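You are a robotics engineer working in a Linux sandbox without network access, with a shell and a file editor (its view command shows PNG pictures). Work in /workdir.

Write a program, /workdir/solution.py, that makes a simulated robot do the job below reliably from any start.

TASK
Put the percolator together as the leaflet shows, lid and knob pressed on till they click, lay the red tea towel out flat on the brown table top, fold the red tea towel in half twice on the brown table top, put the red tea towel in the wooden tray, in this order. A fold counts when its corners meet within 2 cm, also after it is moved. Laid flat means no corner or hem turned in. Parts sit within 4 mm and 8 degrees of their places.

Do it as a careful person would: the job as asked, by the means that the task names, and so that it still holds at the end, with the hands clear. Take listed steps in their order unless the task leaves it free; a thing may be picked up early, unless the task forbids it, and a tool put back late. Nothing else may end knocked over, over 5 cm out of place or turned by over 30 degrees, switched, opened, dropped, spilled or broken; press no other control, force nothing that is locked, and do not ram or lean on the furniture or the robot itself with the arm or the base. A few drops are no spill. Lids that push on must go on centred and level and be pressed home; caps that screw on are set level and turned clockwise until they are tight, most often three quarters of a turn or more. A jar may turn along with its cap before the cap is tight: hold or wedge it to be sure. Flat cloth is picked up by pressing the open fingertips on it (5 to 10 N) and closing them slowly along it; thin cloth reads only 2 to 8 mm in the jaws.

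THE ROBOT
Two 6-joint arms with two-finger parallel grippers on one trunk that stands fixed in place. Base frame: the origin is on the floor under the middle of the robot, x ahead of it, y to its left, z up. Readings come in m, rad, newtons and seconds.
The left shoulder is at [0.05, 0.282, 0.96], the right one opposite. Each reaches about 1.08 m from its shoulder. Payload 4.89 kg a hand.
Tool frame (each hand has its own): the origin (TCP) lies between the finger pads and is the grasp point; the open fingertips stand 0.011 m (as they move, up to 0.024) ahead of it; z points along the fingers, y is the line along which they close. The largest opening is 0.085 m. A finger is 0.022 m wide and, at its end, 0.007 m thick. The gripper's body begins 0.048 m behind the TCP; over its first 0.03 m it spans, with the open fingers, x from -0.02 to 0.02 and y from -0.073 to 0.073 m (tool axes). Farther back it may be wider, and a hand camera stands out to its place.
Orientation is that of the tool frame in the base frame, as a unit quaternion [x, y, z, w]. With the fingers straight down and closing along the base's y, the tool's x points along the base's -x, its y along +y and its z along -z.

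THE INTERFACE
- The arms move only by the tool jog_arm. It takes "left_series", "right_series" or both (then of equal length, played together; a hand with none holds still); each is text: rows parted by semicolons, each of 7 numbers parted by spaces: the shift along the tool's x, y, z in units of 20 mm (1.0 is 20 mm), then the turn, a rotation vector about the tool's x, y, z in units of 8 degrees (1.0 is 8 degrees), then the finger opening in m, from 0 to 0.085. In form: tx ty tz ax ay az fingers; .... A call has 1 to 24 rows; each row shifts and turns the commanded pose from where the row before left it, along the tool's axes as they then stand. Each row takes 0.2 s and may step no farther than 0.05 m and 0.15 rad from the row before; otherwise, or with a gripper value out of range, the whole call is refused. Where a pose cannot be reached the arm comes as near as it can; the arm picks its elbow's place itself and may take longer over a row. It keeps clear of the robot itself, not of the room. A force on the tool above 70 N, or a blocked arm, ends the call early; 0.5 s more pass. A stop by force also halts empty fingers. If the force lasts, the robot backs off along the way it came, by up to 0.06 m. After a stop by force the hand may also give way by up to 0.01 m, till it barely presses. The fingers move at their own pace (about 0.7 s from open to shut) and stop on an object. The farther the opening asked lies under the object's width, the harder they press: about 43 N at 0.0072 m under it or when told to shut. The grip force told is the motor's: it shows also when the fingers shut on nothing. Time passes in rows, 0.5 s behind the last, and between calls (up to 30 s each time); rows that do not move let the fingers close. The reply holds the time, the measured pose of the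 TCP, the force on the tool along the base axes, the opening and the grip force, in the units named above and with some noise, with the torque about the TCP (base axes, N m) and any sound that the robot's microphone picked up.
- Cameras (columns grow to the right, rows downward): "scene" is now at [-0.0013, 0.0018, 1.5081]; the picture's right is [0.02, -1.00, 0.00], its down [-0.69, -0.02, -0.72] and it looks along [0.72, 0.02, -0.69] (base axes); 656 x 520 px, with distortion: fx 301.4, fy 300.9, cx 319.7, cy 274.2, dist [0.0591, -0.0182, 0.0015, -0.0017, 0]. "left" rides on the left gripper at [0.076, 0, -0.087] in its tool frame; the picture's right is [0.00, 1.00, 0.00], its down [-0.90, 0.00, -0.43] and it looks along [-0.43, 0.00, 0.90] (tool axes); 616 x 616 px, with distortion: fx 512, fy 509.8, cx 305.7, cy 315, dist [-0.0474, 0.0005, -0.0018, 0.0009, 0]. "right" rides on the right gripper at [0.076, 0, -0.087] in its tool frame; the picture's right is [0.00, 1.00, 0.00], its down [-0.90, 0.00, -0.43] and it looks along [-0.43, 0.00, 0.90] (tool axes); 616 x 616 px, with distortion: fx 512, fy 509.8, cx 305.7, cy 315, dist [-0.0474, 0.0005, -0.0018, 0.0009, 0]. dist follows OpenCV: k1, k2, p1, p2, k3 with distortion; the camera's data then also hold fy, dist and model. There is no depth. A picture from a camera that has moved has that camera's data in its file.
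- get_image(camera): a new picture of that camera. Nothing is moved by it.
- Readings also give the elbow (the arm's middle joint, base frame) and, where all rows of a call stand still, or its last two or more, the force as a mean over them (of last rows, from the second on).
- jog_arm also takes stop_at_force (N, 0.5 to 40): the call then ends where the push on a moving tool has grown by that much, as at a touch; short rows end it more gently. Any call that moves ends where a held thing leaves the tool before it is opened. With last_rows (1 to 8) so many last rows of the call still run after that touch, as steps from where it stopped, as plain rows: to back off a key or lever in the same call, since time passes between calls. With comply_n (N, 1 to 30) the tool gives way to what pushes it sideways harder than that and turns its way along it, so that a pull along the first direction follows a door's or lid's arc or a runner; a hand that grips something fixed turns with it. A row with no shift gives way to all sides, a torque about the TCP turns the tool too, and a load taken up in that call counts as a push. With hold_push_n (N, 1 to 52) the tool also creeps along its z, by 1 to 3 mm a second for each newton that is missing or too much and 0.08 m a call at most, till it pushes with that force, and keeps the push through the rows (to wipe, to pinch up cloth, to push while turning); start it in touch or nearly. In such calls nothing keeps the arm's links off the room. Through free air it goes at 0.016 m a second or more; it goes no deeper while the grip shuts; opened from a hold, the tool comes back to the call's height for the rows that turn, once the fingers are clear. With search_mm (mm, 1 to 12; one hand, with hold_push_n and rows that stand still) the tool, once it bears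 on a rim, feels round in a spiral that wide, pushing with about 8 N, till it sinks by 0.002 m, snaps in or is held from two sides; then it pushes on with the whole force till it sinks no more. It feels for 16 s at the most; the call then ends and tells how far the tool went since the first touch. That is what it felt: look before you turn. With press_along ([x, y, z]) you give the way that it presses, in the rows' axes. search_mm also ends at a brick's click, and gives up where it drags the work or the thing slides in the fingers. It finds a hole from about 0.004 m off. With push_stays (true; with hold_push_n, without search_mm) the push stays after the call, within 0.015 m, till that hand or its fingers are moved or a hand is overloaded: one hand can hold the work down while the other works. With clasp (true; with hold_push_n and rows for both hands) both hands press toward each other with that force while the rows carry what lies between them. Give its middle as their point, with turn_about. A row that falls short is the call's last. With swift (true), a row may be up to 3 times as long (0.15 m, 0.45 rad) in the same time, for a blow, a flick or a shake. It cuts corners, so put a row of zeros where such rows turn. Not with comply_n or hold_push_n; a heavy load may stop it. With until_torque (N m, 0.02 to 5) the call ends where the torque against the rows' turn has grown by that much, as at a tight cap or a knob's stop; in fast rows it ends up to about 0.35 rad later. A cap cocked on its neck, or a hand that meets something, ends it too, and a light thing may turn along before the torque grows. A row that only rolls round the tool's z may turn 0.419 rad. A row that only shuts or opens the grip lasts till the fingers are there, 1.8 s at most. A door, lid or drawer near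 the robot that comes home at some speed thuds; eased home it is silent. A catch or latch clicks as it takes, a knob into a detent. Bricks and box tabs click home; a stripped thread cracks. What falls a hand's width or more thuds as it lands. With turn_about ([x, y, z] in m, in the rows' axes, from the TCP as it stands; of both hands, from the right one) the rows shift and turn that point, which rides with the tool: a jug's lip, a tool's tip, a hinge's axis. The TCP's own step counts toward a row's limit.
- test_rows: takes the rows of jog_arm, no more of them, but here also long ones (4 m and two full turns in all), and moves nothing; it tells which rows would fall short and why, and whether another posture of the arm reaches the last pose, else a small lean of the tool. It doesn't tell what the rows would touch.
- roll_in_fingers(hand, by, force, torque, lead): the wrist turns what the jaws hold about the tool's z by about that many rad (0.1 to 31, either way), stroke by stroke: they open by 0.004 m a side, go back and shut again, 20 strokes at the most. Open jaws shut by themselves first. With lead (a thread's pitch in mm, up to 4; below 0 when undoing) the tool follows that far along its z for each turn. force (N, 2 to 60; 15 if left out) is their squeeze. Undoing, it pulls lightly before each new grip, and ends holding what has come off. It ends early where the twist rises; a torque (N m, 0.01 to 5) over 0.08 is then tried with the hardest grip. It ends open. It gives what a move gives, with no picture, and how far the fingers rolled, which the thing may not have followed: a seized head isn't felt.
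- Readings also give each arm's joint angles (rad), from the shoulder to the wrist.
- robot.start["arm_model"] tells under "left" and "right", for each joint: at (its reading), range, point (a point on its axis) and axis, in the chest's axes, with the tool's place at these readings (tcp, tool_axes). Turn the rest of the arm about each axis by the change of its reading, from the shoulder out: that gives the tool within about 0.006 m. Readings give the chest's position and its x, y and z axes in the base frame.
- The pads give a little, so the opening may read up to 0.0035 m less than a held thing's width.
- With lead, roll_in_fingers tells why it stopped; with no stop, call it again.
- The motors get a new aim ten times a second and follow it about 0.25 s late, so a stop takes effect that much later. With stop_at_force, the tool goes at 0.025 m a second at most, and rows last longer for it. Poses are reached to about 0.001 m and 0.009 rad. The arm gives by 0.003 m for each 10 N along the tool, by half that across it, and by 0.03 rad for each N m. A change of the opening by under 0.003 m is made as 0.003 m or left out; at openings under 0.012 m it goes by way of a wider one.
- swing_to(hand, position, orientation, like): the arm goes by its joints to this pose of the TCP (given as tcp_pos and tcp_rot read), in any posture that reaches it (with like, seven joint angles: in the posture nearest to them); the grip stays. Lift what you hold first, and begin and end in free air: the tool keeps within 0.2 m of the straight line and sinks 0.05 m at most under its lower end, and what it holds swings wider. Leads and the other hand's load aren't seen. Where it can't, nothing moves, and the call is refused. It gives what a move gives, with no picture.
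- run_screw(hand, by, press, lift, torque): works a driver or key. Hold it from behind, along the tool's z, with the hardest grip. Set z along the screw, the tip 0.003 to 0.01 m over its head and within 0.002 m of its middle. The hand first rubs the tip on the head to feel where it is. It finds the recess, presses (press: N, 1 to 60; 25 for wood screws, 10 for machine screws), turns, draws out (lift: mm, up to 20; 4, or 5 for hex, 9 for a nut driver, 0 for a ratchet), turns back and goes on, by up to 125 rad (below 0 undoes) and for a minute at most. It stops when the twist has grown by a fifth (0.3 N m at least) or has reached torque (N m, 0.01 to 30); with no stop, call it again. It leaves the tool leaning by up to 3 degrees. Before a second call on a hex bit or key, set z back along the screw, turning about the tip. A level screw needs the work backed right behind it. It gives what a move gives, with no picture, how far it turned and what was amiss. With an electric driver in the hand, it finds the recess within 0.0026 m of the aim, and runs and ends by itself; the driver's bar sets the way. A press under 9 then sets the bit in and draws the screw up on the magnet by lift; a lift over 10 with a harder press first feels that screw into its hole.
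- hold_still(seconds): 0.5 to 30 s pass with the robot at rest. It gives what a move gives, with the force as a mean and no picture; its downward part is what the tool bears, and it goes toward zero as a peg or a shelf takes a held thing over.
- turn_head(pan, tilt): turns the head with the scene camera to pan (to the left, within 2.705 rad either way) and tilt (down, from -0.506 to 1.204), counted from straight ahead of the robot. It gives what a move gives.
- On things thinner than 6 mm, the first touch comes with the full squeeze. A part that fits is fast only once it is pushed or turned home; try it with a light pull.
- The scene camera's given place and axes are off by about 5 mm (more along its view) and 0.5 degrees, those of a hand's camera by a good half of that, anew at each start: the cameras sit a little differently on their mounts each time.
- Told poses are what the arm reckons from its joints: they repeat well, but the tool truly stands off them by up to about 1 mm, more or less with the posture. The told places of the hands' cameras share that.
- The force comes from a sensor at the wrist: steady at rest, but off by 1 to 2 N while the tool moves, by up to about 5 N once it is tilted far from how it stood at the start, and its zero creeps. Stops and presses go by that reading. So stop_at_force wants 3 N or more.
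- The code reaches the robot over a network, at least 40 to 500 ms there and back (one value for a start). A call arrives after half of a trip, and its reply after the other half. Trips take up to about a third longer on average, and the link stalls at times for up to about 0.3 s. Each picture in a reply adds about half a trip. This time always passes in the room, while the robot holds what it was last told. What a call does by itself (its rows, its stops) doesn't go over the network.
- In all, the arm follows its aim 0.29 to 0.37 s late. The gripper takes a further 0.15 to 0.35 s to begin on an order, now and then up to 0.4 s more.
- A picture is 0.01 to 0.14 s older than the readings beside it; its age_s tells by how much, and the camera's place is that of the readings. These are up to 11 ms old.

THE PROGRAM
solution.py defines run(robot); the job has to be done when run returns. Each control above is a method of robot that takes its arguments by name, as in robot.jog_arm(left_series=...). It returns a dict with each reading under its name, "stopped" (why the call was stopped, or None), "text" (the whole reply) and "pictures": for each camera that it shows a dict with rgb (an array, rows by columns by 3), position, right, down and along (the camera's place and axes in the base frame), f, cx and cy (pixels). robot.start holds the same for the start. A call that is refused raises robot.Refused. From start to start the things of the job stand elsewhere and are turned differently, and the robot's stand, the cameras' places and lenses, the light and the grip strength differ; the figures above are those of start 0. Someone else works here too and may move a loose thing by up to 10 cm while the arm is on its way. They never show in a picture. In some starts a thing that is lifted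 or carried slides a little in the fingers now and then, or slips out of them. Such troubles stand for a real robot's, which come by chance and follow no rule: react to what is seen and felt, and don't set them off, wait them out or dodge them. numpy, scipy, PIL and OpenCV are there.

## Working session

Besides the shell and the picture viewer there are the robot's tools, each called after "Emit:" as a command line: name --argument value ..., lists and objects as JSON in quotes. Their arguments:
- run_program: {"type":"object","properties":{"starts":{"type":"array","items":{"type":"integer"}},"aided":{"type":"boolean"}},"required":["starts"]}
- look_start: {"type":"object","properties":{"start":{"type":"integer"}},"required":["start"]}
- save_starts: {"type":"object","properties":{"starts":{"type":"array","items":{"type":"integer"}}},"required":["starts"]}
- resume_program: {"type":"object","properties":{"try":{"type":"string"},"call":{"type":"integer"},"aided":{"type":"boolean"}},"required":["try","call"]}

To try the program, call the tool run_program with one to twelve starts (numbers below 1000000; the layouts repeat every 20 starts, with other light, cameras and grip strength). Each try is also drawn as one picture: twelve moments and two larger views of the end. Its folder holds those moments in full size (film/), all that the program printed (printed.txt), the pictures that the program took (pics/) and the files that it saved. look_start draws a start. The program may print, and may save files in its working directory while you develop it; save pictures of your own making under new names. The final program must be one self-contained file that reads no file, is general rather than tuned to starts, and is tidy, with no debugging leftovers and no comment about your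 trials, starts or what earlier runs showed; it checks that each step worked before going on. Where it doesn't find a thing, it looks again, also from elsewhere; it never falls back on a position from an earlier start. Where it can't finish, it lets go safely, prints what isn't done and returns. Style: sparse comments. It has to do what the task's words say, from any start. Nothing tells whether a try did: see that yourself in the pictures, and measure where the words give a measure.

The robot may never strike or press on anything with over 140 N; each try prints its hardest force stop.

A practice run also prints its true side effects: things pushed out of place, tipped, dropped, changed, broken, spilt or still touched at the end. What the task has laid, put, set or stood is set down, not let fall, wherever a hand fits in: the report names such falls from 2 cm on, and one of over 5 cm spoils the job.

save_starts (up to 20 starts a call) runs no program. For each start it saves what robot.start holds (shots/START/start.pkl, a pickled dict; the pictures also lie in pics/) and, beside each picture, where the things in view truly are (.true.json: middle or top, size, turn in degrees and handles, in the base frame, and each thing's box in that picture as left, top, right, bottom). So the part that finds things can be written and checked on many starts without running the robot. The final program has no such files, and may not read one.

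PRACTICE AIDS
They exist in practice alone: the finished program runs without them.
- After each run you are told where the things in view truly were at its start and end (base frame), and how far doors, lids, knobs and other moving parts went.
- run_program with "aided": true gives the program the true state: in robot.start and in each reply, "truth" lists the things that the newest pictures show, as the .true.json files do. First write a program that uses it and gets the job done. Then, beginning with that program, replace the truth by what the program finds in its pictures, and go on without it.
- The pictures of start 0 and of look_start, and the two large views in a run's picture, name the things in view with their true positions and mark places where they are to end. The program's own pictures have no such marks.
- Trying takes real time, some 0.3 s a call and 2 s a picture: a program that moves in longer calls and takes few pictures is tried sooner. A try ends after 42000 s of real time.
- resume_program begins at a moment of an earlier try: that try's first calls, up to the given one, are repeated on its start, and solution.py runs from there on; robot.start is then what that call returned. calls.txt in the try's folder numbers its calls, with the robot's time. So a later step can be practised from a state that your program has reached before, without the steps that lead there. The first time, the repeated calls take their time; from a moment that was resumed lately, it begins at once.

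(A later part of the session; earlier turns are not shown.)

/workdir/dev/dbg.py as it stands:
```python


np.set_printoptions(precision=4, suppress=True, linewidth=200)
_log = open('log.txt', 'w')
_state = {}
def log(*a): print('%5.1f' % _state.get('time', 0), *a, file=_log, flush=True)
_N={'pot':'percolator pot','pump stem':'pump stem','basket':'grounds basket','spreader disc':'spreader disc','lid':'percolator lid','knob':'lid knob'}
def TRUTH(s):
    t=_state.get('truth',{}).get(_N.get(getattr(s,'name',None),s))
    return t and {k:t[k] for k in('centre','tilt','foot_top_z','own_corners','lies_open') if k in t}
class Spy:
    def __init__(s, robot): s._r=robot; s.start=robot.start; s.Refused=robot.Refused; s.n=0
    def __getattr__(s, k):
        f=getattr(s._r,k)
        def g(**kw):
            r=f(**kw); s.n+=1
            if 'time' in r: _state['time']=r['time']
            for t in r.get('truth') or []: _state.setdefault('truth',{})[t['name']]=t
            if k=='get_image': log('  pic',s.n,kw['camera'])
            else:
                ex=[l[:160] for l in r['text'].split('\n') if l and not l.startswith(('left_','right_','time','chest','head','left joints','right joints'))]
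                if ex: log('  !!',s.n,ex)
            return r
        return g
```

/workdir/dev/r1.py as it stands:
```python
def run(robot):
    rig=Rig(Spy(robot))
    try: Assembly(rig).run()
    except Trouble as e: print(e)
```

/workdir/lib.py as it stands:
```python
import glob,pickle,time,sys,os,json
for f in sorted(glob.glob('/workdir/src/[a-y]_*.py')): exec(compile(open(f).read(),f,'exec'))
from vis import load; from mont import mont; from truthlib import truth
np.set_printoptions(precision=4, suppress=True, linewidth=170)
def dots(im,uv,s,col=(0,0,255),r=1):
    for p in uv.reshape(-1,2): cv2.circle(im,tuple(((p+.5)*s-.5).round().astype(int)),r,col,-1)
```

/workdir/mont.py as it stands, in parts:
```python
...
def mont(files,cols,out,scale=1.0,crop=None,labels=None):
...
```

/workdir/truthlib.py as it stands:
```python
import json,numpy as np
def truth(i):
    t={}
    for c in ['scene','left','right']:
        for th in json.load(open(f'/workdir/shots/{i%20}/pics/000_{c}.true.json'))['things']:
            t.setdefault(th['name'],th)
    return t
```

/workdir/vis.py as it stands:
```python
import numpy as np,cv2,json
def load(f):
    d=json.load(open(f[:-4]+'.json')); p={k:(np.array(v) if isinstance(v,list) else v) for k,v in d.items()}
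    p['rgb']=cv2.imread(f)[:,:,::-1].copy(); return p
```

```bash
cd /workdir && python3 -c "
from truthlib import truth
import json
t=truth(1)
for k in t:
    if 'towel' in k or 'tray' in k or 'table' in k or 'leaf' in k: print(json.dumps(t[k]))
print(list(t))
"; ls v | head -80
```

```text
{"name": "red tea towel", "centre": [0.915, 0.123, 0.758], "corners": [[0.81, 0.17, 0.748], [0.835, 0.088, 0.772], [1.049, 0.065, 0.752], [1.091, 0.172, 0.741]], "top_z": 0.801, "own_corners": [[0.814, 0.126, 0.741], [0.916, 0.17, 0.741], [1.091, 0.172, 0.741], [0.908, 0.026, 0.741]], "lies_open": 0.29, "box": [239, 235, 287, 287]}
{"name": "brown table top", "top": [0.91, 0.1, 0.74], "size": [1.34, 0.6], "yaw": -90.0}
{"name": "wooden tray inside", "top": [0.926, 0.482, 0.744], "size": [0.204, 0.274], "yaw": -87.0}
['percolator pot', 'pump stem', 'grounds basket', 'spreader disc', 'percolator lid', 'lid knob', 'red tea towel', 'brown table top', 'wooden tray inside']
a.png
b.png
```

View /workdir/runs/006_start1/film.png

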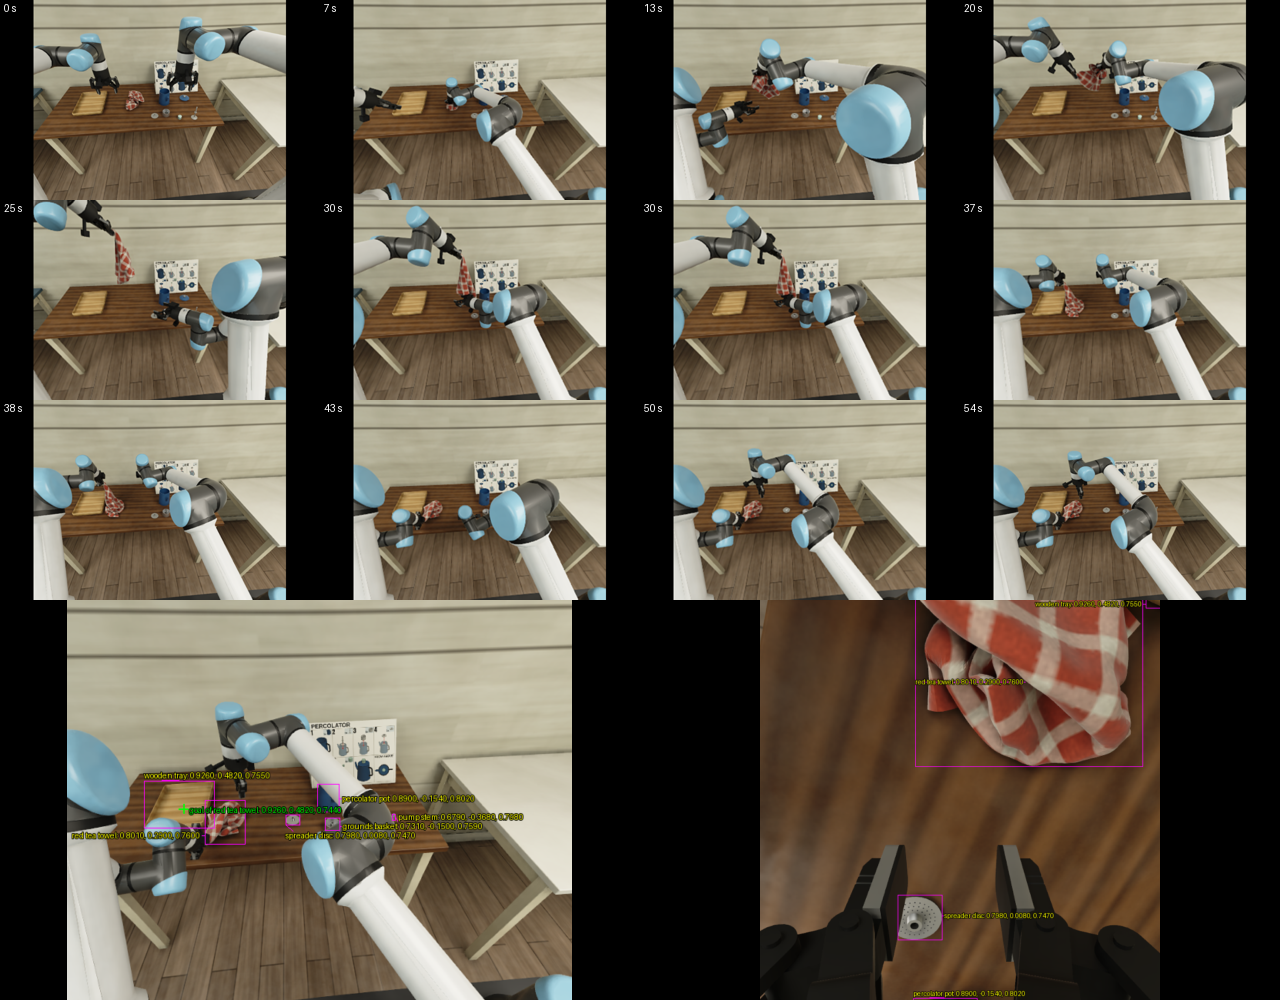

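```bash
cd /workdir && for r in runs/006_start*; do echo $r; cut -c1-230 $r/log.txt | head -30; ls $r/pics/*.png | xargs -n1 basename | tr '\n' ' '; echo; done 2>&1 | head -90
```

```text
runs/006_start1
 r t 7.1 [0.8593 0.1245 0.7736] e [-0.2 -0.2  0.6] F [-0.7, -0.6, 3.0] w 0.0052 42.6 
hang T [[0.721, 0.155, 1.075], [0.792, 0.208, 1.091], [0.845, 0.179, 0.965], [0.811, 0.131, 0.938]] 0.13 1.198
pre T [[0.669, 0.165, 1.027], [0.739, 0.218, 1.041], [0.79, 0.188, 0.916], [0.759, 0.142, 0.889]] 0.13 1.15
air l t 17.3 [0.7553 0.146  0.9047] e [ 0.4 -0.1  0.1] F [-0.3, 2.8, -0.7] w 0.0016 42.3 
D 0.23266178806245363
hang T [[0.777, 0.27, 1.009], [0.72, 0.117, 1.073], [0.746, 0.244, 1.108], [0.768, 0.153, 1.316]] 0.14 1.348
pre T [[0.784, 0.06, 0.866], [0.774, -0.023, 0.766], [0.72, 0.062, 0.972], [0.751, 0.024, 1.197]] 0.13 1.229
air r t 32.3 [0.7799 0.0557 0.8817] e [-0.  -0.2  0.1] F [-1.5, 0.8, 3.5] w 0.0 33.5 
D 0.34242807368180017
sheet T [[0.914, 0.34, 0.741], [0.753, 0.232, 0.741], [0.882, 0.325, 0.742], [0.925, 0.345, 0.946]] 0.24 0.963
tri T [[0.889, 0.353, 0.741], [0.758, 0.23, 0.741], [0.848, 0.341, 0.742], [0.675, 0.345, 0.766]] 0.23 0.805
A 3 j 0 L 0.21560380330597137 [-0.9926 -0.0371] [ 0.0371 -0.9926]
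!! 50.4 ['right hand out of reach, approached as far as the arm can: row 9 (row 9: joint 3 at its end (1 is at the shoulder); short by 0.01 m and 0.07 rad)']
!! 51.5 ['right hand out of reach, approached as far as the arm can: row 1 (row 1: joint 3 at its end (1 is at the shoulder); short by 0.011 m and 0.07 rad)']
!! 52.3 ['right hand out of reach, approached as far as the arm can: row 1 (row 1: joint 3 at its end (1 is at the shoulder); short by 0.041 m and 0.0 rad)']
!! 53.5 ['right hand out of reach, approached as far as the arm can: row 2 (row 2: joint 3 at its end (1 is at the shoulder); short by 0.005 m and 0.0 rad)']
000_left.png 000_right.png 000_scene.png 007_left.png 011_left.png 014_left.png 022_right.png 025_right.png 029_right.png 034_scene.png 041_right.png 044_right.png 
runs/006_start11
 r t 8.3 [0.798  0.1244 0.7737] e [ 0.  -0.5  0.7] F [0.6, -1.1, 1.9] w 0.0059 25.1 
hang T [[0.711, 0.116, 1.046], [0.767, 0.176, 1.152], [0.837, 0.196, 0.966], [0.837, 0.101, 0.936]] 0.13 1.198
pre T [[0.634, 0.155, 0.999], [0.69, 0.215, 1.105], [0.756, 0.238, 0.92], [0.753, 0.147, 0.888]] 0.13 1.152
air l t 18.2 [0.7498 0.1514 0.9035] e [ 0.9  0.3 -0.1] F [6.2, 1.5, 2.8] w 0.0015 43.7 
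D 0.2398152690713679
hang T [[0.711, 0.18, 1.006], [0.841, 0.137, 0.916], [0.769, 0.135, 1.108], [0.76, 0.16, 1.322]] 0.13 1.356
pre T [[0.625, 0.179, 0.98], [0.787, 0.125, 0.894], [0.7, 0.114, 1.083], [0.679, 0.162, 1.296]] 0.13 1.33
air r t 33.8 [0.7829 0.1196 0.9095] e [-0.  -1.3 -0.1] F [2.5, -7.6, -2.0] w 0.0 35.6 
D 0.419696679689834
sheet T [[0.815, 0.305, 0.746], [0.889, 0.238, 0.748], [0.897, 0.323, 0.741], [0.917, 0.317, 0.955]] 0.18 0.977
tri T [[0.766, 0.279, 0.741], [0.888, 0.238, 0.743], [0.827, 0.308, 0.741], [0.668, 0.317, 0.775]] 0.36 0.799
A 3 j 2 L 0.1628434831364153 [-0.9764  0.0553] [-0.0553 -0.9764]
!! 53.3 ['right hand out of reach, approached as far as the arm can: row 11 (row 11: joint 3 at its end (1 is at the shoulder); short by 0.016 m and 0.14 rad)']
!! 54.4 ['right hand out of reach, approached as far as the arm can: row 1 (row 1: joint 3 at its end (1 is at the shoulder); short by 0.009 m and 0.07 rad)']
!! 55.3 ['right hand out of reach, approached as far as the arm can: row 1 (row 1: joint 3 at its end (1 is at the shoulder); short by 0.03 m and 0.0 rad)']
!! 56.6 ['right hand out of reach, approached as far as the arm can: row 3 (row 3: joint 3 at its end (1 is at the shoulder); short by 0.006 m and 0.0 rad)']
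000_left.png 000_right.png 000_scene.png 008_left.png 011_left.png 015_left.png 022_right.png 026_right.png 030_right.png 035_scene.png 042_right.png 045_right.png 
runs/006_start12
 r t 7.0 [0.7897 0.1262 0.7747] e [0.5 0.3 1.7] F [0.2, -0.5, 4.6] w 0.0065 36.2 
hang T [[0.721, 0.155, 1.06], [0.806, 0.178, 1.161], [0.831, 0.176, 0.942], [0.794, 0.109, 0.927]] 0.12 1.198
pre T [[0.687, 0.185, 1.022], [0.771, 0.209, 1.123], [0.805, 0.206, 0.905], [0.751, 0.142, 0.889]] 0.12 1.161
air l t 17.8 [0.7469 0.1458 0.9044] e [-0.  -0.3 -0.2] F [0.9, 1.6, 2.8] w 0.0016 48.9 
D 0.23941163707667307
hang T [[0.809, 0.099, 0.989], [0.674, 0.087, 0.967], [0.789, 0.158, 1.08], [0.77, 0.151, 1.314]] 0.1 1.349
pre T [[0.892, 0.131, 0.914], [0.735, 0.14, 0.897], [0.872, 0.188, 1.002], [0.856, 0.204, 1.237]] 0.09 1.272
air r t 33.3 [0.731  0.1354 0.9125] e [ 0.1 -0.5 -0.1] F [0.4, -2.4, 1.1] w 0.0 37.4 
D 0.3768352961165725
sheet T [[0.933, 0.213, 0.743], [0.762, 0.117, 0.741], [0.863, 0.246, 0.763], [0.925, 0.242, 0.942]] 0.22 0.961
tri T [[0.929, 0.214, 0.745], [0.756, 0.117, 0.741], [0.849, 0.236, 0.775], [0.675, 0.243, 0.763]] 0.24 0.829
A 3 j 0 L 0.25628304664959795 [-0.9911  0.1132] [-0.1132 -0.9911]
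!! 52.6 ['right hand out of reach, approached as far as the arm can: row 12 (row 12: joint 3 at its end (1 is at the shoulder); short by 0.018 m and 0.14 rad)']
!! 53.7 ['right hand out of reach, approached as far as the arm can: row 1 (row 1: joint 3 at its end (1 is at the shoulder); short by 0.011 m and 0.07 rad)']
!! 54.7 ['right hand out of reach, approached as far as the arm can: row 1 (row 1: joint 3 at its end (1 is at the shoulder); short by 0.04 m and 0.0 rad)']
!! 56.2 ['right hand out of reach, approached as far as the arm can: row 3 (row 3: joint 3 at its end (1 is at the shoulder); short by 0.006 m and 0.0 rad)']
000_left.png 000_right.png 000_scene.png 007_left.png 011_left.png 015_left.png 022_right.png 026_right.png 029_right.png 034_scene.png 041_right.png 044_right.png 
runs/006_start19
 r t 8.5 [0.8187 0.2021 0.7739] e [-0.5 -0.4  0.9] F [0.0, 0.2, 2.8] w 0.0048 37.8 
hang T [[0.713, 0.12, 1.059], [0.803, 0.183, 1.139], [0.806, 0.147, 0.941], [0.821, 0.115, 0.933]] 0.13 1.203
pre T [[0.65, 0.141, 1.014], [0.741, 0.208, 1.095], [0.744, 0.17, 0.898], [0.763, 0.143, 0.89]] 0.13 1.16
air l t 24.5 [0.759  0.1471 0.9052] e [ 0.1  0.  -0.4] F [-1.2, 0.6, -0.3] w 0.0024 6.3 
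D 0.23908240397401606
hang T [[0.763, 0.068, 0.995], [0.775, 0.053, 0.99], [0.752, 0.167, 1.354], [0.768, 0.154, 1.317]] 0.09 1.367
pre T [[0.738, 0.166, 0.894], [0.747, 0.15, 0.888], [0.738, 0.254, 1.254], [0.753, 0.24, 1.217]] 0.08 1.267
air r t 43.1 [0.7427 0.1453 0.9039] e [-0.2 -0.6  0.3] F [1.2, -0.4, 3.7] w 0.0024 37.9 
D 0.3513144808191392
sheet T [[0.918, 0.001, 0.952], [0.923, 0.007, 0.946], [0.9, 0.34, 0.979], [0.924, 0.353, 0.946]] 0.28 0.981
tri T [[0.65, 0.01, 0.741], [0.667, 0.011, 0.753], [0.65, 0.339, 0.799], [0.674, 0.352, 0.766]] 0.45 0.801
A 3 j 0 L 0.3437513636336589 [0.0698 0.9949] [ 0.9949 -0.0698]
touch r t 69.5 [0.6629 0.0245 0.7666] e [0. 0. 0.] F [0.3, -0.2, 1.3] w 0.0364 0.0 stopped in row 4 (right hand): the force on the tool changed by as muc
pinch r t 74.5 [0.664  0.0249 0.7655] e [0. 0. 0.] F [-1.5, 1.0, 7.8] w 0.0013 37.8 
sheet T [[0.86, 0.06, 0.777], [0.967, 0.018, 1.001], [0.951, 0.341, 1.028], [0.974, 0.354, 0.995]] 0.39 1.029
flat T [[0.69, -0.005, 0.741], [0.698, -0.01, 0.749], [0.635, 0.342, 0.789], [0.664, 0.353, 0.753]] 0.47 0.789
000_left.png 000_right.png 000_scene.png 008_left.png 011_left.png 016_left.png 024_right.png 027_right.png 031_right.png 036_scene.png 043_right.png 046_right.png 053_right.png 055_right.png 060_scene.png 067_left.png 
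runs/006_start2
 r t 7.7 [0.8211 0.1436 0.7768] e [ 0.4 -0.9  3.8] F [0.8, -0.8, 6.4] w 0.0033 52.1 
hang T [[0.737, 0.116, 1.041], [0.814, 0.216, 1.115], [0.842, 0.221, 1.05], [0.796, 0.077, 1.124]] 0.16 1.201
pre T [[0.76, 0.14, 0.889], [0.835, 0.24, 0.962], [0.863, 0.245, 0.898], [0.818, 0.102, 0.972]] 0.15 1.049
air l t 19.8 [0.7559 0.1441 0.905 ] e [-0.   0.   0.4] F [-1.3, -1.4, 2.3] w 0.0015 51.7 
D 0.12736323056454085
hang T [[0.771, 0.15, 1.323], [0.781, 0.171, 1.113], [0.841, 0.17, 0.898], [0.745, 0.155, 0.984]] 0.11 1.359
pre T [[0.69, 0.12, 1.314], [0.697, 0.127, 1.103], [0.748, 0.111, 0.886], [0.667, 0.139, 0.976]] 0.1 1.351
air r t 37.2 [0.7444 0.1065 0.9012] e [ 0.5 -0.4 -0.4] F [0.1, 3.3, 1.4] w 0.0015 51.6 
D 0.4359248495429609
sheet T [[0.924, 0.257, 0.946], [0.913, 0.15, 0.741], [0.931, -0.164, 0.935], [0.869, -0.082, 0.782]] 0.23 0.979
tri T [[0.674, 0.257, 0.766], [0.903, 0.15, 0.742], [0.71, -0.19, 0.749], [0.82, -0.082, 0.741]] 0.61 0.787
A 0 j 3 L 0.36994864508469283 [-0.3946  0.9163] [-0.9163 -0.3946]
touch r t 63.9 [ 0.8038 -0.072   0.7637] e [0. 0. 0.] F [0.1, 0.7, 3.4] w 0.0387 0.0 stopped in row 5 (right hand): the force on the tool changed by as muc
pinch r t 68.9 [ 0.8051 -0.0721  0.7658] e [0. 0. 0.] F [0.5, 0.4, 1.7] w 0.0 41.7 stopped in row 8 (right hand): the held thing left the tool; the comma
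sheet T [[0.973, 0.257, 0.998], [1.008, 0.215, 0.76], [0.723, 0.079, 0.741], [0.872, 0.177, 0.741]] 0.21 1.018
flat T [[0.642, 0.251, 0.741], [0.866, 0.307, 0.781], [0.722, 0.076, 0.741], [0.866, 0.182, 0.741]] 0.33 0.8
000_left.png 000_right.png 000_scene.png 007_left.png 011_left.png 015_left.png 022_right.png 026_right.png 030_right.png 035_scene.png 042_right.png 045_right.png 051_right.png 053_right.png 058_scene.png 065_left.png 
```

```bash
cd /workdir && python3 - <<'E'
exec(open('lib.py').read())
import glob
ims=[];labs=[]
for r in sorted(glob.glob('runs/006_start*')):
    fs=sorted(glob.glob(r+'/pics/*.png'),key=lambda f:int(f.split('/')[-1].split('_')[0]))
    fs=[f for f in fs if '000_' not in f]
    for f in fs[-5:]:
        ims.append(cv2.resize(cv2.imread(f),(616,616)));labs.append(f[9:].replace('/pics',''))
mont(ims,5,'v/a.png',0.45,labels=labs)
E
```

```text
(no output)
```

View /workdir/v/a.png

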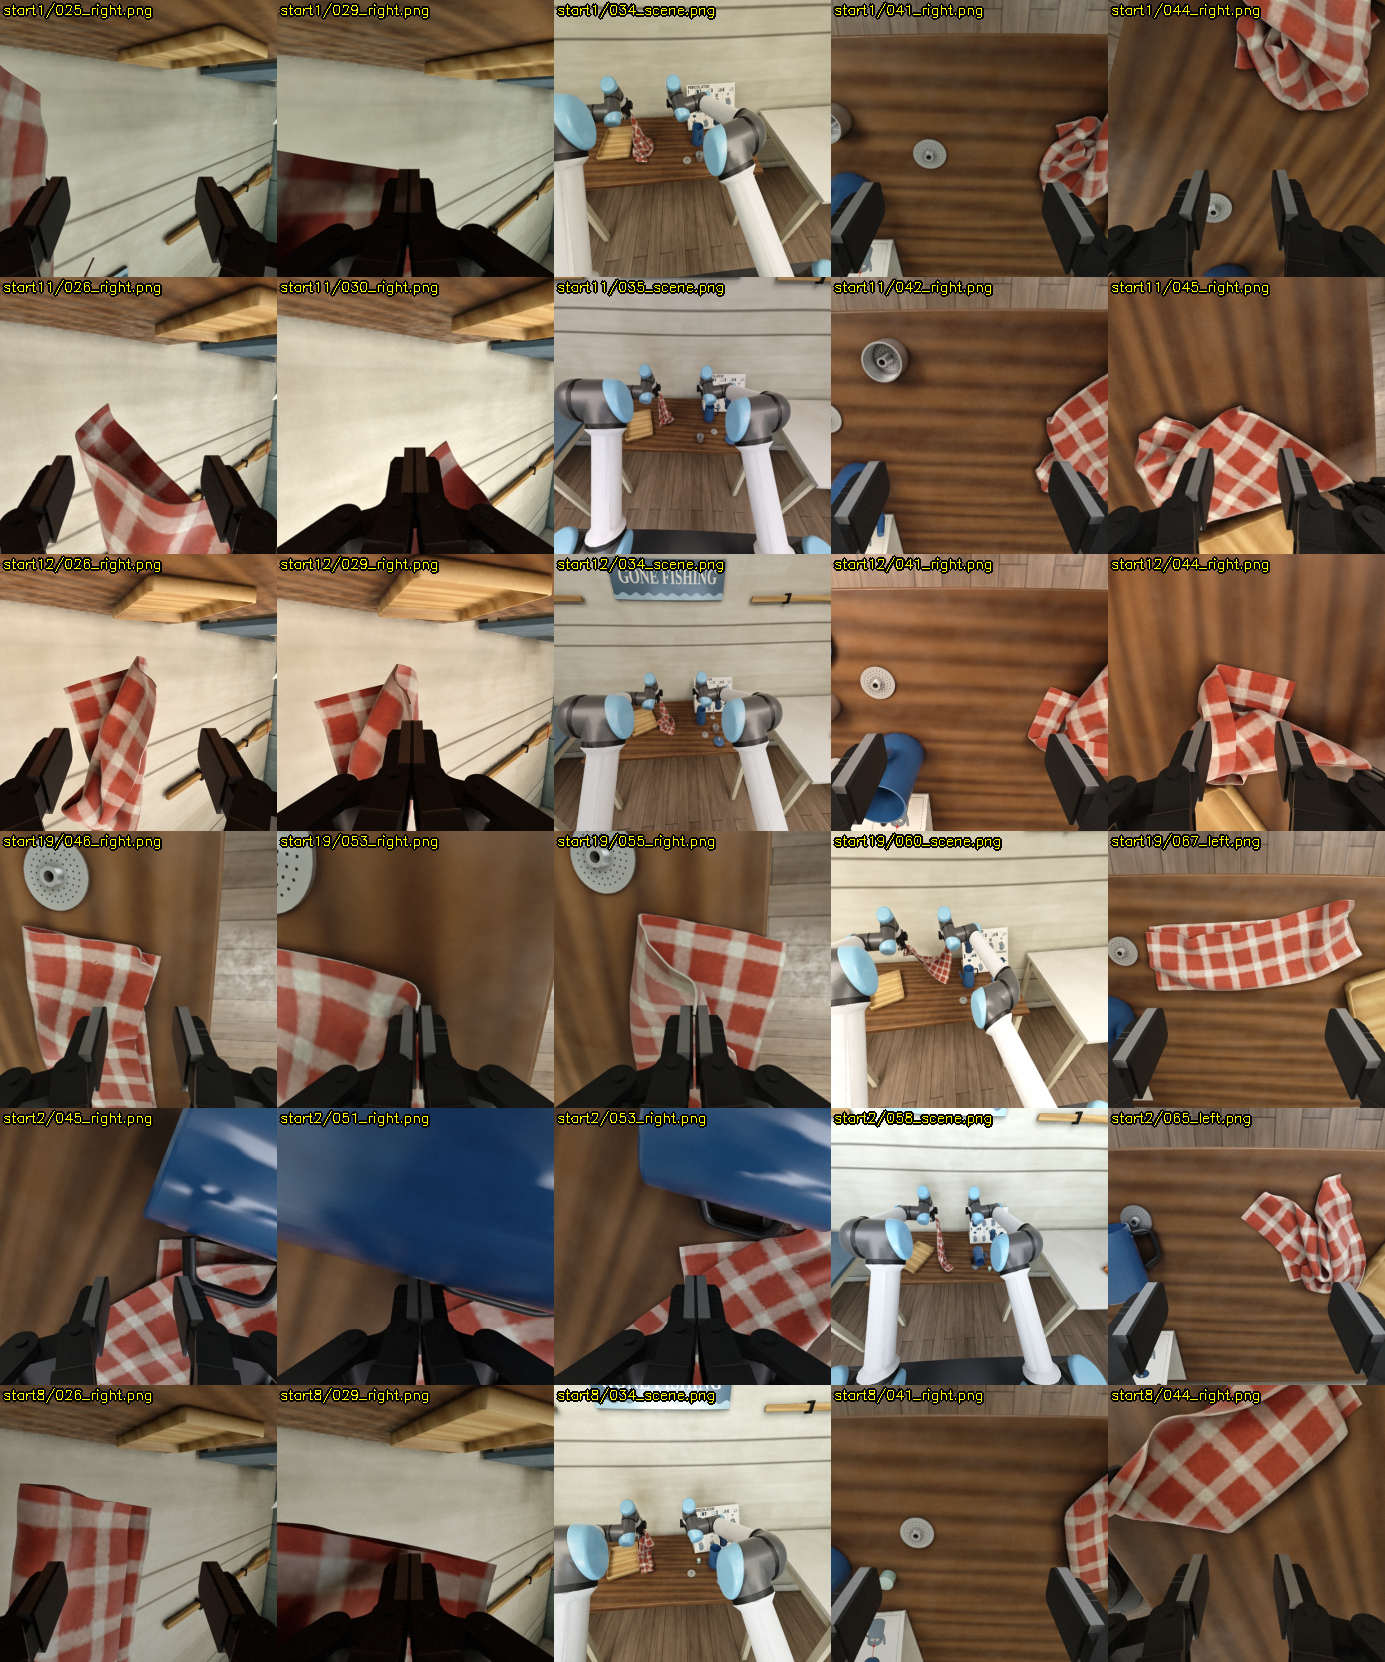

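```bash
cd /workdir && python3 - <<'E'
exec(open('lib.py').read())
N=['percolator pot','pump stem','grounds basket','spreader disc','percolator lid','lid knob']
for i in range(20):
    t=truth(i); tb=t['brown table top']
    print(i,'edge %.2f..%.2f x %.2f'%(tb['top'][1]-tb['size'][0]/2,tb['top'][1]+tb['size'][0]/2,tb['top'][0]-tb['size'][1]/2),' '.join('(%.2f %.2f)'%tuple(t[n]['centre'][:2]) if n in t else '(--)' for n in N))
E
cat runs/009_start34/log.txt | cut -c1-150 | grep -v pic | head -70
```

```text
0 edge -0.57..0.77 x 0.61 (0.92 -0.20) (0.71 -0.25) (0.95 -0.40) (0.66 -0.01) (0.71 -0.37) (0.92 -0.32)
1 edge -0.57..0.77 x 0.61 (0.89 -0.15) (0.68 -0.37) (0.73 -0.15) (0.72 -0.06) (0.93 -0.35) (0.68 -0.25)
  2.3 survey pot [ 0.8956 -0.1898  0.7395] 0.89
  2.3 survey pump stem [ 1.0368 -0.2507  0.74  ] 0.35
  2.3 survey basket [ 0.8595 -0.3672  0.7399] 0.92
  2.3 survey spreader disc [ 0.8725 -0.3717  0.74  ] 0.45
  2.3 survey lid [ 0.706  -0.2937  0.7401] 0.93
  2.3 survey knob [ 0.8714 -0.0807  0.74  ] 0.93
  6.9 survey pump stem [ 0.7978 -0.0591  0.7401] 0.77
  6.9 survey spreader disc [ 0.6991 -0.0411  0.7401] 0.99
  6.9 spout 166
  6.9 == pump stem
  9.5 hover pump stem [ 0.7985 -0.0593  0.74  ] 0.81
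 12.9 down True [ 0.1176 -0.1862 -0.1774] [ 0.  -0.2  0.6]
 14.4 grip 0.0076 43.5 [-0.1 -0.4  0.7]
 17.3 carried True 0.0076 [-0.3  0.  -0.3] [ 0.1694 -0.4661  0.1499]
 17.3 held [-0.9066 -0.8079 -1.754 ] [-0.0026 -0.0015  1.    ] 0.81
 17.3 pot [ 0.8963 -0.1904  0.7393] 0.94 [ 0.6109 -0.5598 -0.2214]
 20.0 entry [-0.1616 -0.0859 -0.1415] [ 0.3 -0.6  0.3]
 21.9 in True [0.1384 0.0141 6.4585] [-0.2 -0.6  0.7]
 22.9   !! 14 ["stopped in row 2 (right hand): the force on the tool changed by as much as was asked; the commanded pose now lies on the row's line, a
 22.9 seat False [0.0384 0.1141 6.4585] [-0.4 -0.7  1.3]
 25.6 after [ 0.897  -0.1903  0.7393] 0.89 [-0.5455  0.7481  4.3429] 0.51
 25.6 truth {'centre': [0.898, -0.189, 0.802], 'tilt': 0, 'foot_top_z': [0.744, 0.86]}
 25.6 == basket
 28.5 hover basket [ 0.8609 -0.3677  0.7396] 0.98
 31.3 down True [-0.4026  0.4343  0.2268] [-0.6 -0.1  0.6]
 32.8 grip 0.013 43.4 [-0.2 -0.2  0.8]
 35.4 carried True 0.013 [-0.5 -1.2 -0.7] [ 0.5935 -0.6911  0.188 ]
 35.4 held [-1.2566  0.4093 -0.1616] [ 0.0025 -0.0072  1.    ] 0.86
 35.4 pot [ 0.8967 -0.1904  0.7395] 0.9 [ 0.4397  0.0475 -0.5414]
 37.1 entry [-0.054  -0.1275  0.2036] [ 0.2 -1.  -0.1]
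 39.0 in True [ -0.154   -0.3275 114.2036] [-0.2 -0.2  0.6]
 42.6   !! 27 ["stopped in row 14 (right hand): the force on the tool changed by as much as was asked; the commanded pose now lies on the row's line, 
 42.6 seat False [ 1.446  -0.2275 65.2036] [-0.1 -0.3  1.6]
 45.4 after [ 0.897  -0.1905  0.7392] 0.92 [-1.129   0.8193 65.3149] 0.7
 45.4 truth {'centre': [0.897, -0.189, 0.824], 'tilt': 0, 'foot_top_z': [0.805, 0.843]}
 45.4 == spreader disc
 48.7 hover spreader disc [ 0.6999 -0.0412  0.7398] 0.82
 51.5 down True [-0.9862  0.4232 -0.4476] [-0.1 -0.9  0.6]
 53.0 grip 0.0148 44.0 [-0.1 -0.9  0.8]
 56.0 carried True 0.0148 [-0.3  0.  -0.5] [ 0.2503 -0.2111  0.7973]
 56.0 held [-0.0494 -0.3217 -0.1137] [ 0.002 -0.     1.   ] 0.16
 56.0 pot [ 0.8968 -0.1904  0.7393] 0.92 [ 0.0968 -0.0778 -0.671 ]
 57.7 entry [0.4108 0.3388 0.0898] [-0.5 -0.5  0.3]
 59.6 in True [  0.3108   0.3388 113.6898] [-0.1 -1.   0.5]
 60.9   !! 40 ["stopped in row 4 (right hand): the force on the tool changed by as much as was asked; the commanded pose now lies on the row's line, a
 60.9 seat False [  0.1108  -0.4612 109.2898] [ 0.8 -1.1  1.7]
 63.6 after [ 0.897  -0.1904  0.7392] 0.92 [ -0.9346   1.1615 103.3692] 0.91
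 63.6 truth {'centre': [0.898, -0.189, 0.85], 'tilt': 0, 'foot_top_z': [0.843, 0.857]}
 63.6 == lid
 66.7 hover lid [ 0.7073 -0.294   0.7396] 0.99
 69.4 down True [-0.0347 -0.8347 -0.4654] [0.3 0.4 0.9]
 70.9 grip 0.0194 44.1 [-0.3 -0.3  0.5]
 73.9 carried True 0.0194 [-0.8 -0.3 -0.5] [-0.4556 -0.0872  0.3671]
 73.9 held [-1.1715 -0.8102  0.2447] [-0.0218 -0.0072  0.9997] 0.56
 73.9 pot [ 0.8967 -0.1904  0.7404] 0.9 [-0.1035  0.0717  0.3595]
 75.7 entry [-0.5444 -0.544   0.252 ] [-0.4 -0.6 -0.6]
 77.6   !! 52 ["stopped in row 6 (right hand): the force on the tool changed by as much as was asked; the commanded pose now lies on the row's line, a
 77.6 in False [ -0.1444   0.156  121.552 ] [ 0.  -0.7 -0.7]
 79.2   !! 53 ['heard: snap']
 79.2 press 20 [  0.2556   0.056  117.152 ] [-4.6 -1.5 17.9] 0.0194
 82.4 after [ 0.8955 -0.1901  0.7435] 0.32 [  0.5287   0.1246 113.8036] 0.97
 82.4 truth {'centre': [0.897, -0.19, 0.873], 'tilt': 0, 'foot_top_z': [0.858, 0.887]}
 82.4 == knob
 85.6 hover knob [ 0.8735 -0.08    0.7395] 0.95
 88.6 down True [-0.2282 -0.4994  0.0755] [ 0.2 -0.3  0.3]
 90.5 grip 0.0292 44.0 [ 0.3 -0.1  0.6]
 93.9 carried True 0.0292 [-0.2 -0.1 -0.3] [-0.2016  0.1656  0.3001]
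 93.9 held [-1.6815 -0.6219  0.0679] [ 0.0013 -0.0006  1.    ] 0.62
 93.9 pot [ 0.896  -0.1899  0.8574] 0.97 [ -0.663    0.4358 117.4025]
 95.6 entry [ 0.3185 -0.3887 -0.4787] [ 0.5 -0.5  0.1]Traceback (most recent call last):
  File "<stdin>", line 4, in <module>
KeyError: 'brown table top'
```

```bash
cd /workdir && python3 - <<'E'
exec(open('lib.py').read())
N=['percolator pot','pump stem','grounds basket','spreader disc','percolator lid','lid knob']
for i in range(20):
    t=truth(i); tb=[v for k,v in t.items() if 'size' in v and 'top' in v and v['size'][0]>1]
    tb=tb[0] if tb else None
    print(i,(tb['name']+' %.2f..%.2f x %.2f'%(tb['top'][1]-tb['size'][0]/2,tb['top'][1]+tb['size'][0]/2,tb['top'][0]-tb['size'][1]/2)) if tb else list(t),' '.join('(%.2f %.2f)'%tuple(t[n]['centre'][:2]) if n in t else '(--)' for n in N))
E
tail -12 runs/009_start34/log.txt | cut -c1-150
```

```text
0 brown table top -0.57..0.77 x 0.61 (0.92 -0.20) (0.71 -0.25) (0.95 -0.40) (0.66 -0.01) (0.71 -0.37) (0.92 -0.32)
1 brown table top -0.57..0.77 x 0.61 (0.89 -0.15) (0.68 -0.37) (0.73 -0.15) (0.72 -0.06) (0.93 -0.35) (0.68 -0.25)
2 ['percolator pot', 'pump stem', 'grounds basket', 'spreader disc', 'percolator lid', 'lid knob', 'red tea towel', 'wooden tray inside'] (0.85 -0.16) (0.79 -0.31) (0.67 -0.34) (0.73 -0.12) (0.77 -0.41) (0.69 -0.25)
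3 ['percolator pot', 'pump stem', 'grounds basket', 'spreader disc', 'percolator lid', 'lid knob', 'red tea towel', 'wooden tray inside'] (0.93 -0.19) (0.80 -0.07) (0.89 -0.33) (0.70 -0.06) (0.69 -0.38) (0.81 -0.16)
4 brown table top -0.57..0.77 x 0.61 (0.92 -0.20) (0.78 -0.19) (0.68 -0.15) (0.78 -0.07) (0.92 -0.33) (0.69 -0.06)
5 ['percolator pot', 'pump stem', 'grounds basket', 'spreader disc', 'percolator lid', 'lid knob', 'red tea towel', 'wooden tray inside', 'wooden tray'] (0.89 -0.17) (0.78 -0.29) (0.84 -0.38) (0.78 -0.12) (0.66 -0.33) (0.96 -0.41)
6 brown table top -0.57..0.77 x 0.61 (0.79 -0.19) (0.78 -0.06) (0.90 -0.38) (0.67 -0.30) (0.73 -0.41) (0.66 0.02)
7 brown table top -0.57..0.77 x 0.61 (0.89 -0.16) (0.79 -0.40) (0.75 -0.07) (0.88 -0.39) (0.75 -0.27) (0.76 -0.15)
8 brown table top -0.57..0.77 x 0.61 (0.87 -0.25) (0.71 -0.26) (0.88 -0.37) (0.79 -0.06) (0.70 -0.41) (0.89 -0.12)
9 brown table top -0.57..0.77 x 0.61 (0.88 -0.14) (0.67 -0.38) (0.83 -0.28) (0.72 -0.27) (0.87 -0.43) (0.75 -0.07)
10 brown table top -0.57..0.77 x 0.61 (0.89 -0.21) (0.82 -0.08) (0.92 -0.44) (0.68 -0.08) (0.68 -0.29) (0.66 -0.20)
11 ['percolator pot', 'pump stem', 'grounds basket', 'spreader disc', 'percolator lid', 'lid knob', 'red tea towel', 'wooden tray inside'] (0.92 -0.18) (0.91 -0.45) (0.69 -0.08) (0.77 -0.21) (0.70 -0.34) (0.87 -0.35)
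12 brown table top -0.57..0.77 x 0.61 (0.91 -0.16) (0.94 -0.29) (0.79 -0.29) (0.75 -0.18) (0.68 -0.29) (0.85 -0.39)
13 brown table top -0.47..0.87 x 0.61 (0.84 -0.10) (0.88 0.01) (0.67 -0.21) (0.84 -0.29) (0.68 -0.07) (0.69 -0.29)
14 brown table top -0.52..0.82 x 0.61 (0.90 -0.19) (0.80 -0.06) (0.86 -0.37) (0.70 -0.04) (0.71 -0.29) (0.88 -0.08)
15 brown table top -0.57..0.77 x 0.61 (0.80 -0.20) (0.66 0.05) (0.89 -0.45) (0.69 -0.05) (0.72 -0.39) (0.67 -0.21)
16 brown table top -0.57..0.77 x 0.61 (0.82 -0.12) (0.65 -0.08) (0.79 -0.27) (0.90 -0.37) (0.67 -0.26) (0.77 -0.41)
17 brown table top -0.57..0.77 x 0.61 (0.89 -0.14) (0.92 -0.36) (0.71 -0.09) (0.74 -0.25) (0.68 -0.37) (0.90 -0.29)
18 brown table top -0.57..0.77 x 0.61 (0.90 -0.14) (0.89 -0.41) (0.67 -0.03) (0.75 -0.06) (0.69 -0.28) (0.75 -0.14)
19 brown table top -0.52..0.82 x 0.61 (0.89 -0.13) (0.74 -0.31) (0.65 -0.23) (0.74 -0.07) (0.90 -0.37) (0.82 -0.27)
 97.5   !! 65 ["stopped in row 6 (right hand): the force on the tool changed by as much as was asked; the commanded pose now lies on the row's line, a
 97.5 in False [  0.9185   0.1113 145.6213] [ 0.5 -1.6 -0.4]
 99.2 press 20 [  1.2185   0.1113 139.2213] [-1.7 -0.8 19.1] 0.0292
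100.8   !! 67 ['heard: snap']
100.8 press 35 [  1.2185  -0.1887 137.5213] [-2.4 -2.2 34.2] 0.0292
103.1 lift [-0.2  0.7  0.1] [ 0.6 -0.2 -3.7]
106.3 park [ -45.8 -209.4    8.4] [-0.1 -0.1 -5.7]
108.6   !! 70 ["stopped in row 8 (right hand): the force on the tool changed by as much as was asked; the commanded pose now lies on the row's line, a
108.6 parked [ -45.5 -209.     0.4] [-0.3 -0.6 -4.2]
111.3   pic 73 right
111.3 after [ 0.8493 -0.3987  0.7445] 0.35 [  1.1083  -0.1736 131.6411] 0.98
111.3 truth {'centre': [0.852, -0.398, 0.89], 'tilt': 0, 'foot_top_z': [0.877, 0.903]}
```

```bash
cd /workdir && diff <(cat src/[a-e]_*.py dev/dbg.py dev/r1.py) runs/009_start34/solution.py; for s in 21 23 25 26 27 28 30 31 33 34 36; do echo $s; grep -E " (press|lift|park|parked) " runs/009_start$s/log.txt | tail -5 | cut -c1-100; done
```

```text
21
109.4 press 35 [  0.0714   0.4443 138.5634] [-5.6 -1.3 33.9] 0.0289
111.2 press 50 [  0.9714   0.6443 127.9634] [-4.1 -1.2 36.4] 0.0289
113.5 lift [ 0.2 -0.1  0. ] [-0.3 -0.1  2.3]
117.3 park [ -40.1 -245.9    5.7] [ 0.3  0.6 -6.1]
119.2 parked [ -40.  -246.     0.4] [ 0.   0.5 -4.4]
23
 92.4 press 20 [ -0.737    0.0301 117.8634] [-1.2  2.2 18. ] 0.0192
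113.0 press 20 [ -0.5332   0.6587 137.1717] [-6.1 -0.4 18.8] 0.0301
115.3 lift [ 1.4 -0.2  8.3] [ 0.2 -0.1 -6.5]
118.8 park [ -76.6 -214.4    8.7] [ 0.4 -0.2 -6.3]
121.0 parked [ -76.5 -214.5    0.6] [-0.2  0.1 -4.7]
25
118.7 press 35 [  0.418    0.4808 138.3546] [-5.3  1.3 34.6] 0.0291
120.7 press 50 [  0.218    0.4808 136.8546] [-8.2  0.3 49.8] 0.0291
123.2 lift [ 0.3 -0.1  0.1] [-2.9  1.8 13.9]
127.1 park [ -39.6 -230.8    0.2] [0.  2.  0.3]
128.6 parked [ -39.6 -230.7    0.2] [-0.5  0.6  1.5]
26
 98.0 press 20 [  0.3706   0.0417 118.4504] [-4.1  1.2 19.1] 0.0201
120.0 press 20 [  0.4553   0.5853 137.248 ] [-3.   2.5 18.1] 0.0291
122.3 lift [ 0.6 -0.9  9.9] [ 0.2 -0.1 -6.3]
125.7 park [  62.3 -207.6    9.3] [ 0.1  0.2 -6.5]
127.9 parked [  61.8 -207.     0.4] [-0.1  0.2 -4.5]
27
118.2 press 20 [  0.4705   0.1511 138.4169] [-3.   1.  19.5] 0.0297
120.0 press 35 [  0.1705   0.3511 137.0169] [-4.2 -0.2 34.1] 0.0297
122.4 lift [ 0.1 -0.6  0. ] [-0.6  1.2 -2.5]
126.1 park [ -42.5 -233.2   10.5] [-0.7 -0.4 -6.3]
128.5 parked [ -42.2 -233.4    0.4] [-0.9 -0.4 -5.1]
28
106.7 press 20 [ -0.0858  -0.2026 138.135 ] [-2.4 -1.5 19.9] 0.0296
108.5 press 35 [  0.1142  -0.4026 136.635 ] [-6.9 -4.2 32.9] 0.0296
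110.9 lift [0.3 1.1 0.8] [-0.1  0.2 -5.8]
113.6 park [ -12.8 -156.9    9.4] [ 0.   0.7 -6. ]
116.0 parked [ -13.4 -156.8    0.3] [-0.3  0.9 -4.8]
30
104.6 press 20 [ -0.0943  -0.1422 138.1582] [-2.5 -2.5 20.2] 0.0293
106.4 press 35 [ -0.4943  -0.1422 137.2582] [-6.1 -3.3 35. ] 0.0293
108.8 lift [1.  0.4 0.1] [ 0.8  0.1 -2. ]
112.0 park [ -34.7 -194.2    7. ] [-0.2  0.  -5. ]
114.0 parked [ -35.2 -194.1    0.3] [ 0.4  0.6 -3.7]
31
 87.3 press 20 [  0.0535  -0.3689 117.5356] [-3.7 -2.3 17.7] 0.0193
108.6 press 20 [  0.095   -0.2988 137.6786] [-0.2 -1.9 16.9] 0.0295
110.9 lift [-0.2 -0.1  8.3] [-0.3 -1.1 -6.3]
114.4 park [ -72.  -223.     9.4] [ 0.1 -0.8 -6.5]
116.7 parked [ -71.3 -223.1    0.3] [ 0.  -1.1 -4.5]
33
110.6 press 20 [  0.2694   0.7129 138.1887] [-0.3 -0.8 19.9] 0.0293
112.4 press 35 [  0.2694   0.3129 136.8887] [-5.7 -2.1 33.5] 0.0293
114.8 lift [ 0.5 -0.1  0.1] [ 0.2 -0.1 -4.1]
119.0 park [   8.2 -296.4    8.9] [-0.1  0.2 -5.9]
121.3 parked [   8.5 -296.6    0.3] [-0.1 -0.1 -5.1]
34
 99.2 press 20 [  1.2185   0.1113 139.2213] [-1.7 -0.8 19.1] 0.0292
100.8 press 35 [  1.2185  -0.1887 137.5213] [-2.4 -2.2 34.2] 0.0292
103.1 lift [-0.2  0.7  0.1] [ 0.6 -0.2 -3.7]
106.3 park [ -45.8 -209.4    8.4] [-0.1 -0.1 -5.7]
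108.6 parked [ -45.5 -209.     0.4] [-0.3 -0.6 -4.2]
36
116.5 press 20 [  0.6685   0.1488 137.9528] [-4.  -0.9 19. ] 0.0289
118.3 press 35 [  0.2685   0.2488 136.9528] [-6.9 -2.6 34.9] 0.0289
120.7 lift [0.5 0.  0.2] [-0.6 -0.2 -4.2]
124.8 park [  32.8 -279.5    8.9] [-0.9  0.  -6.4]
127.0 parked [  32.3 -279.6    0.5] [-1.3  0.  -4. ]
```

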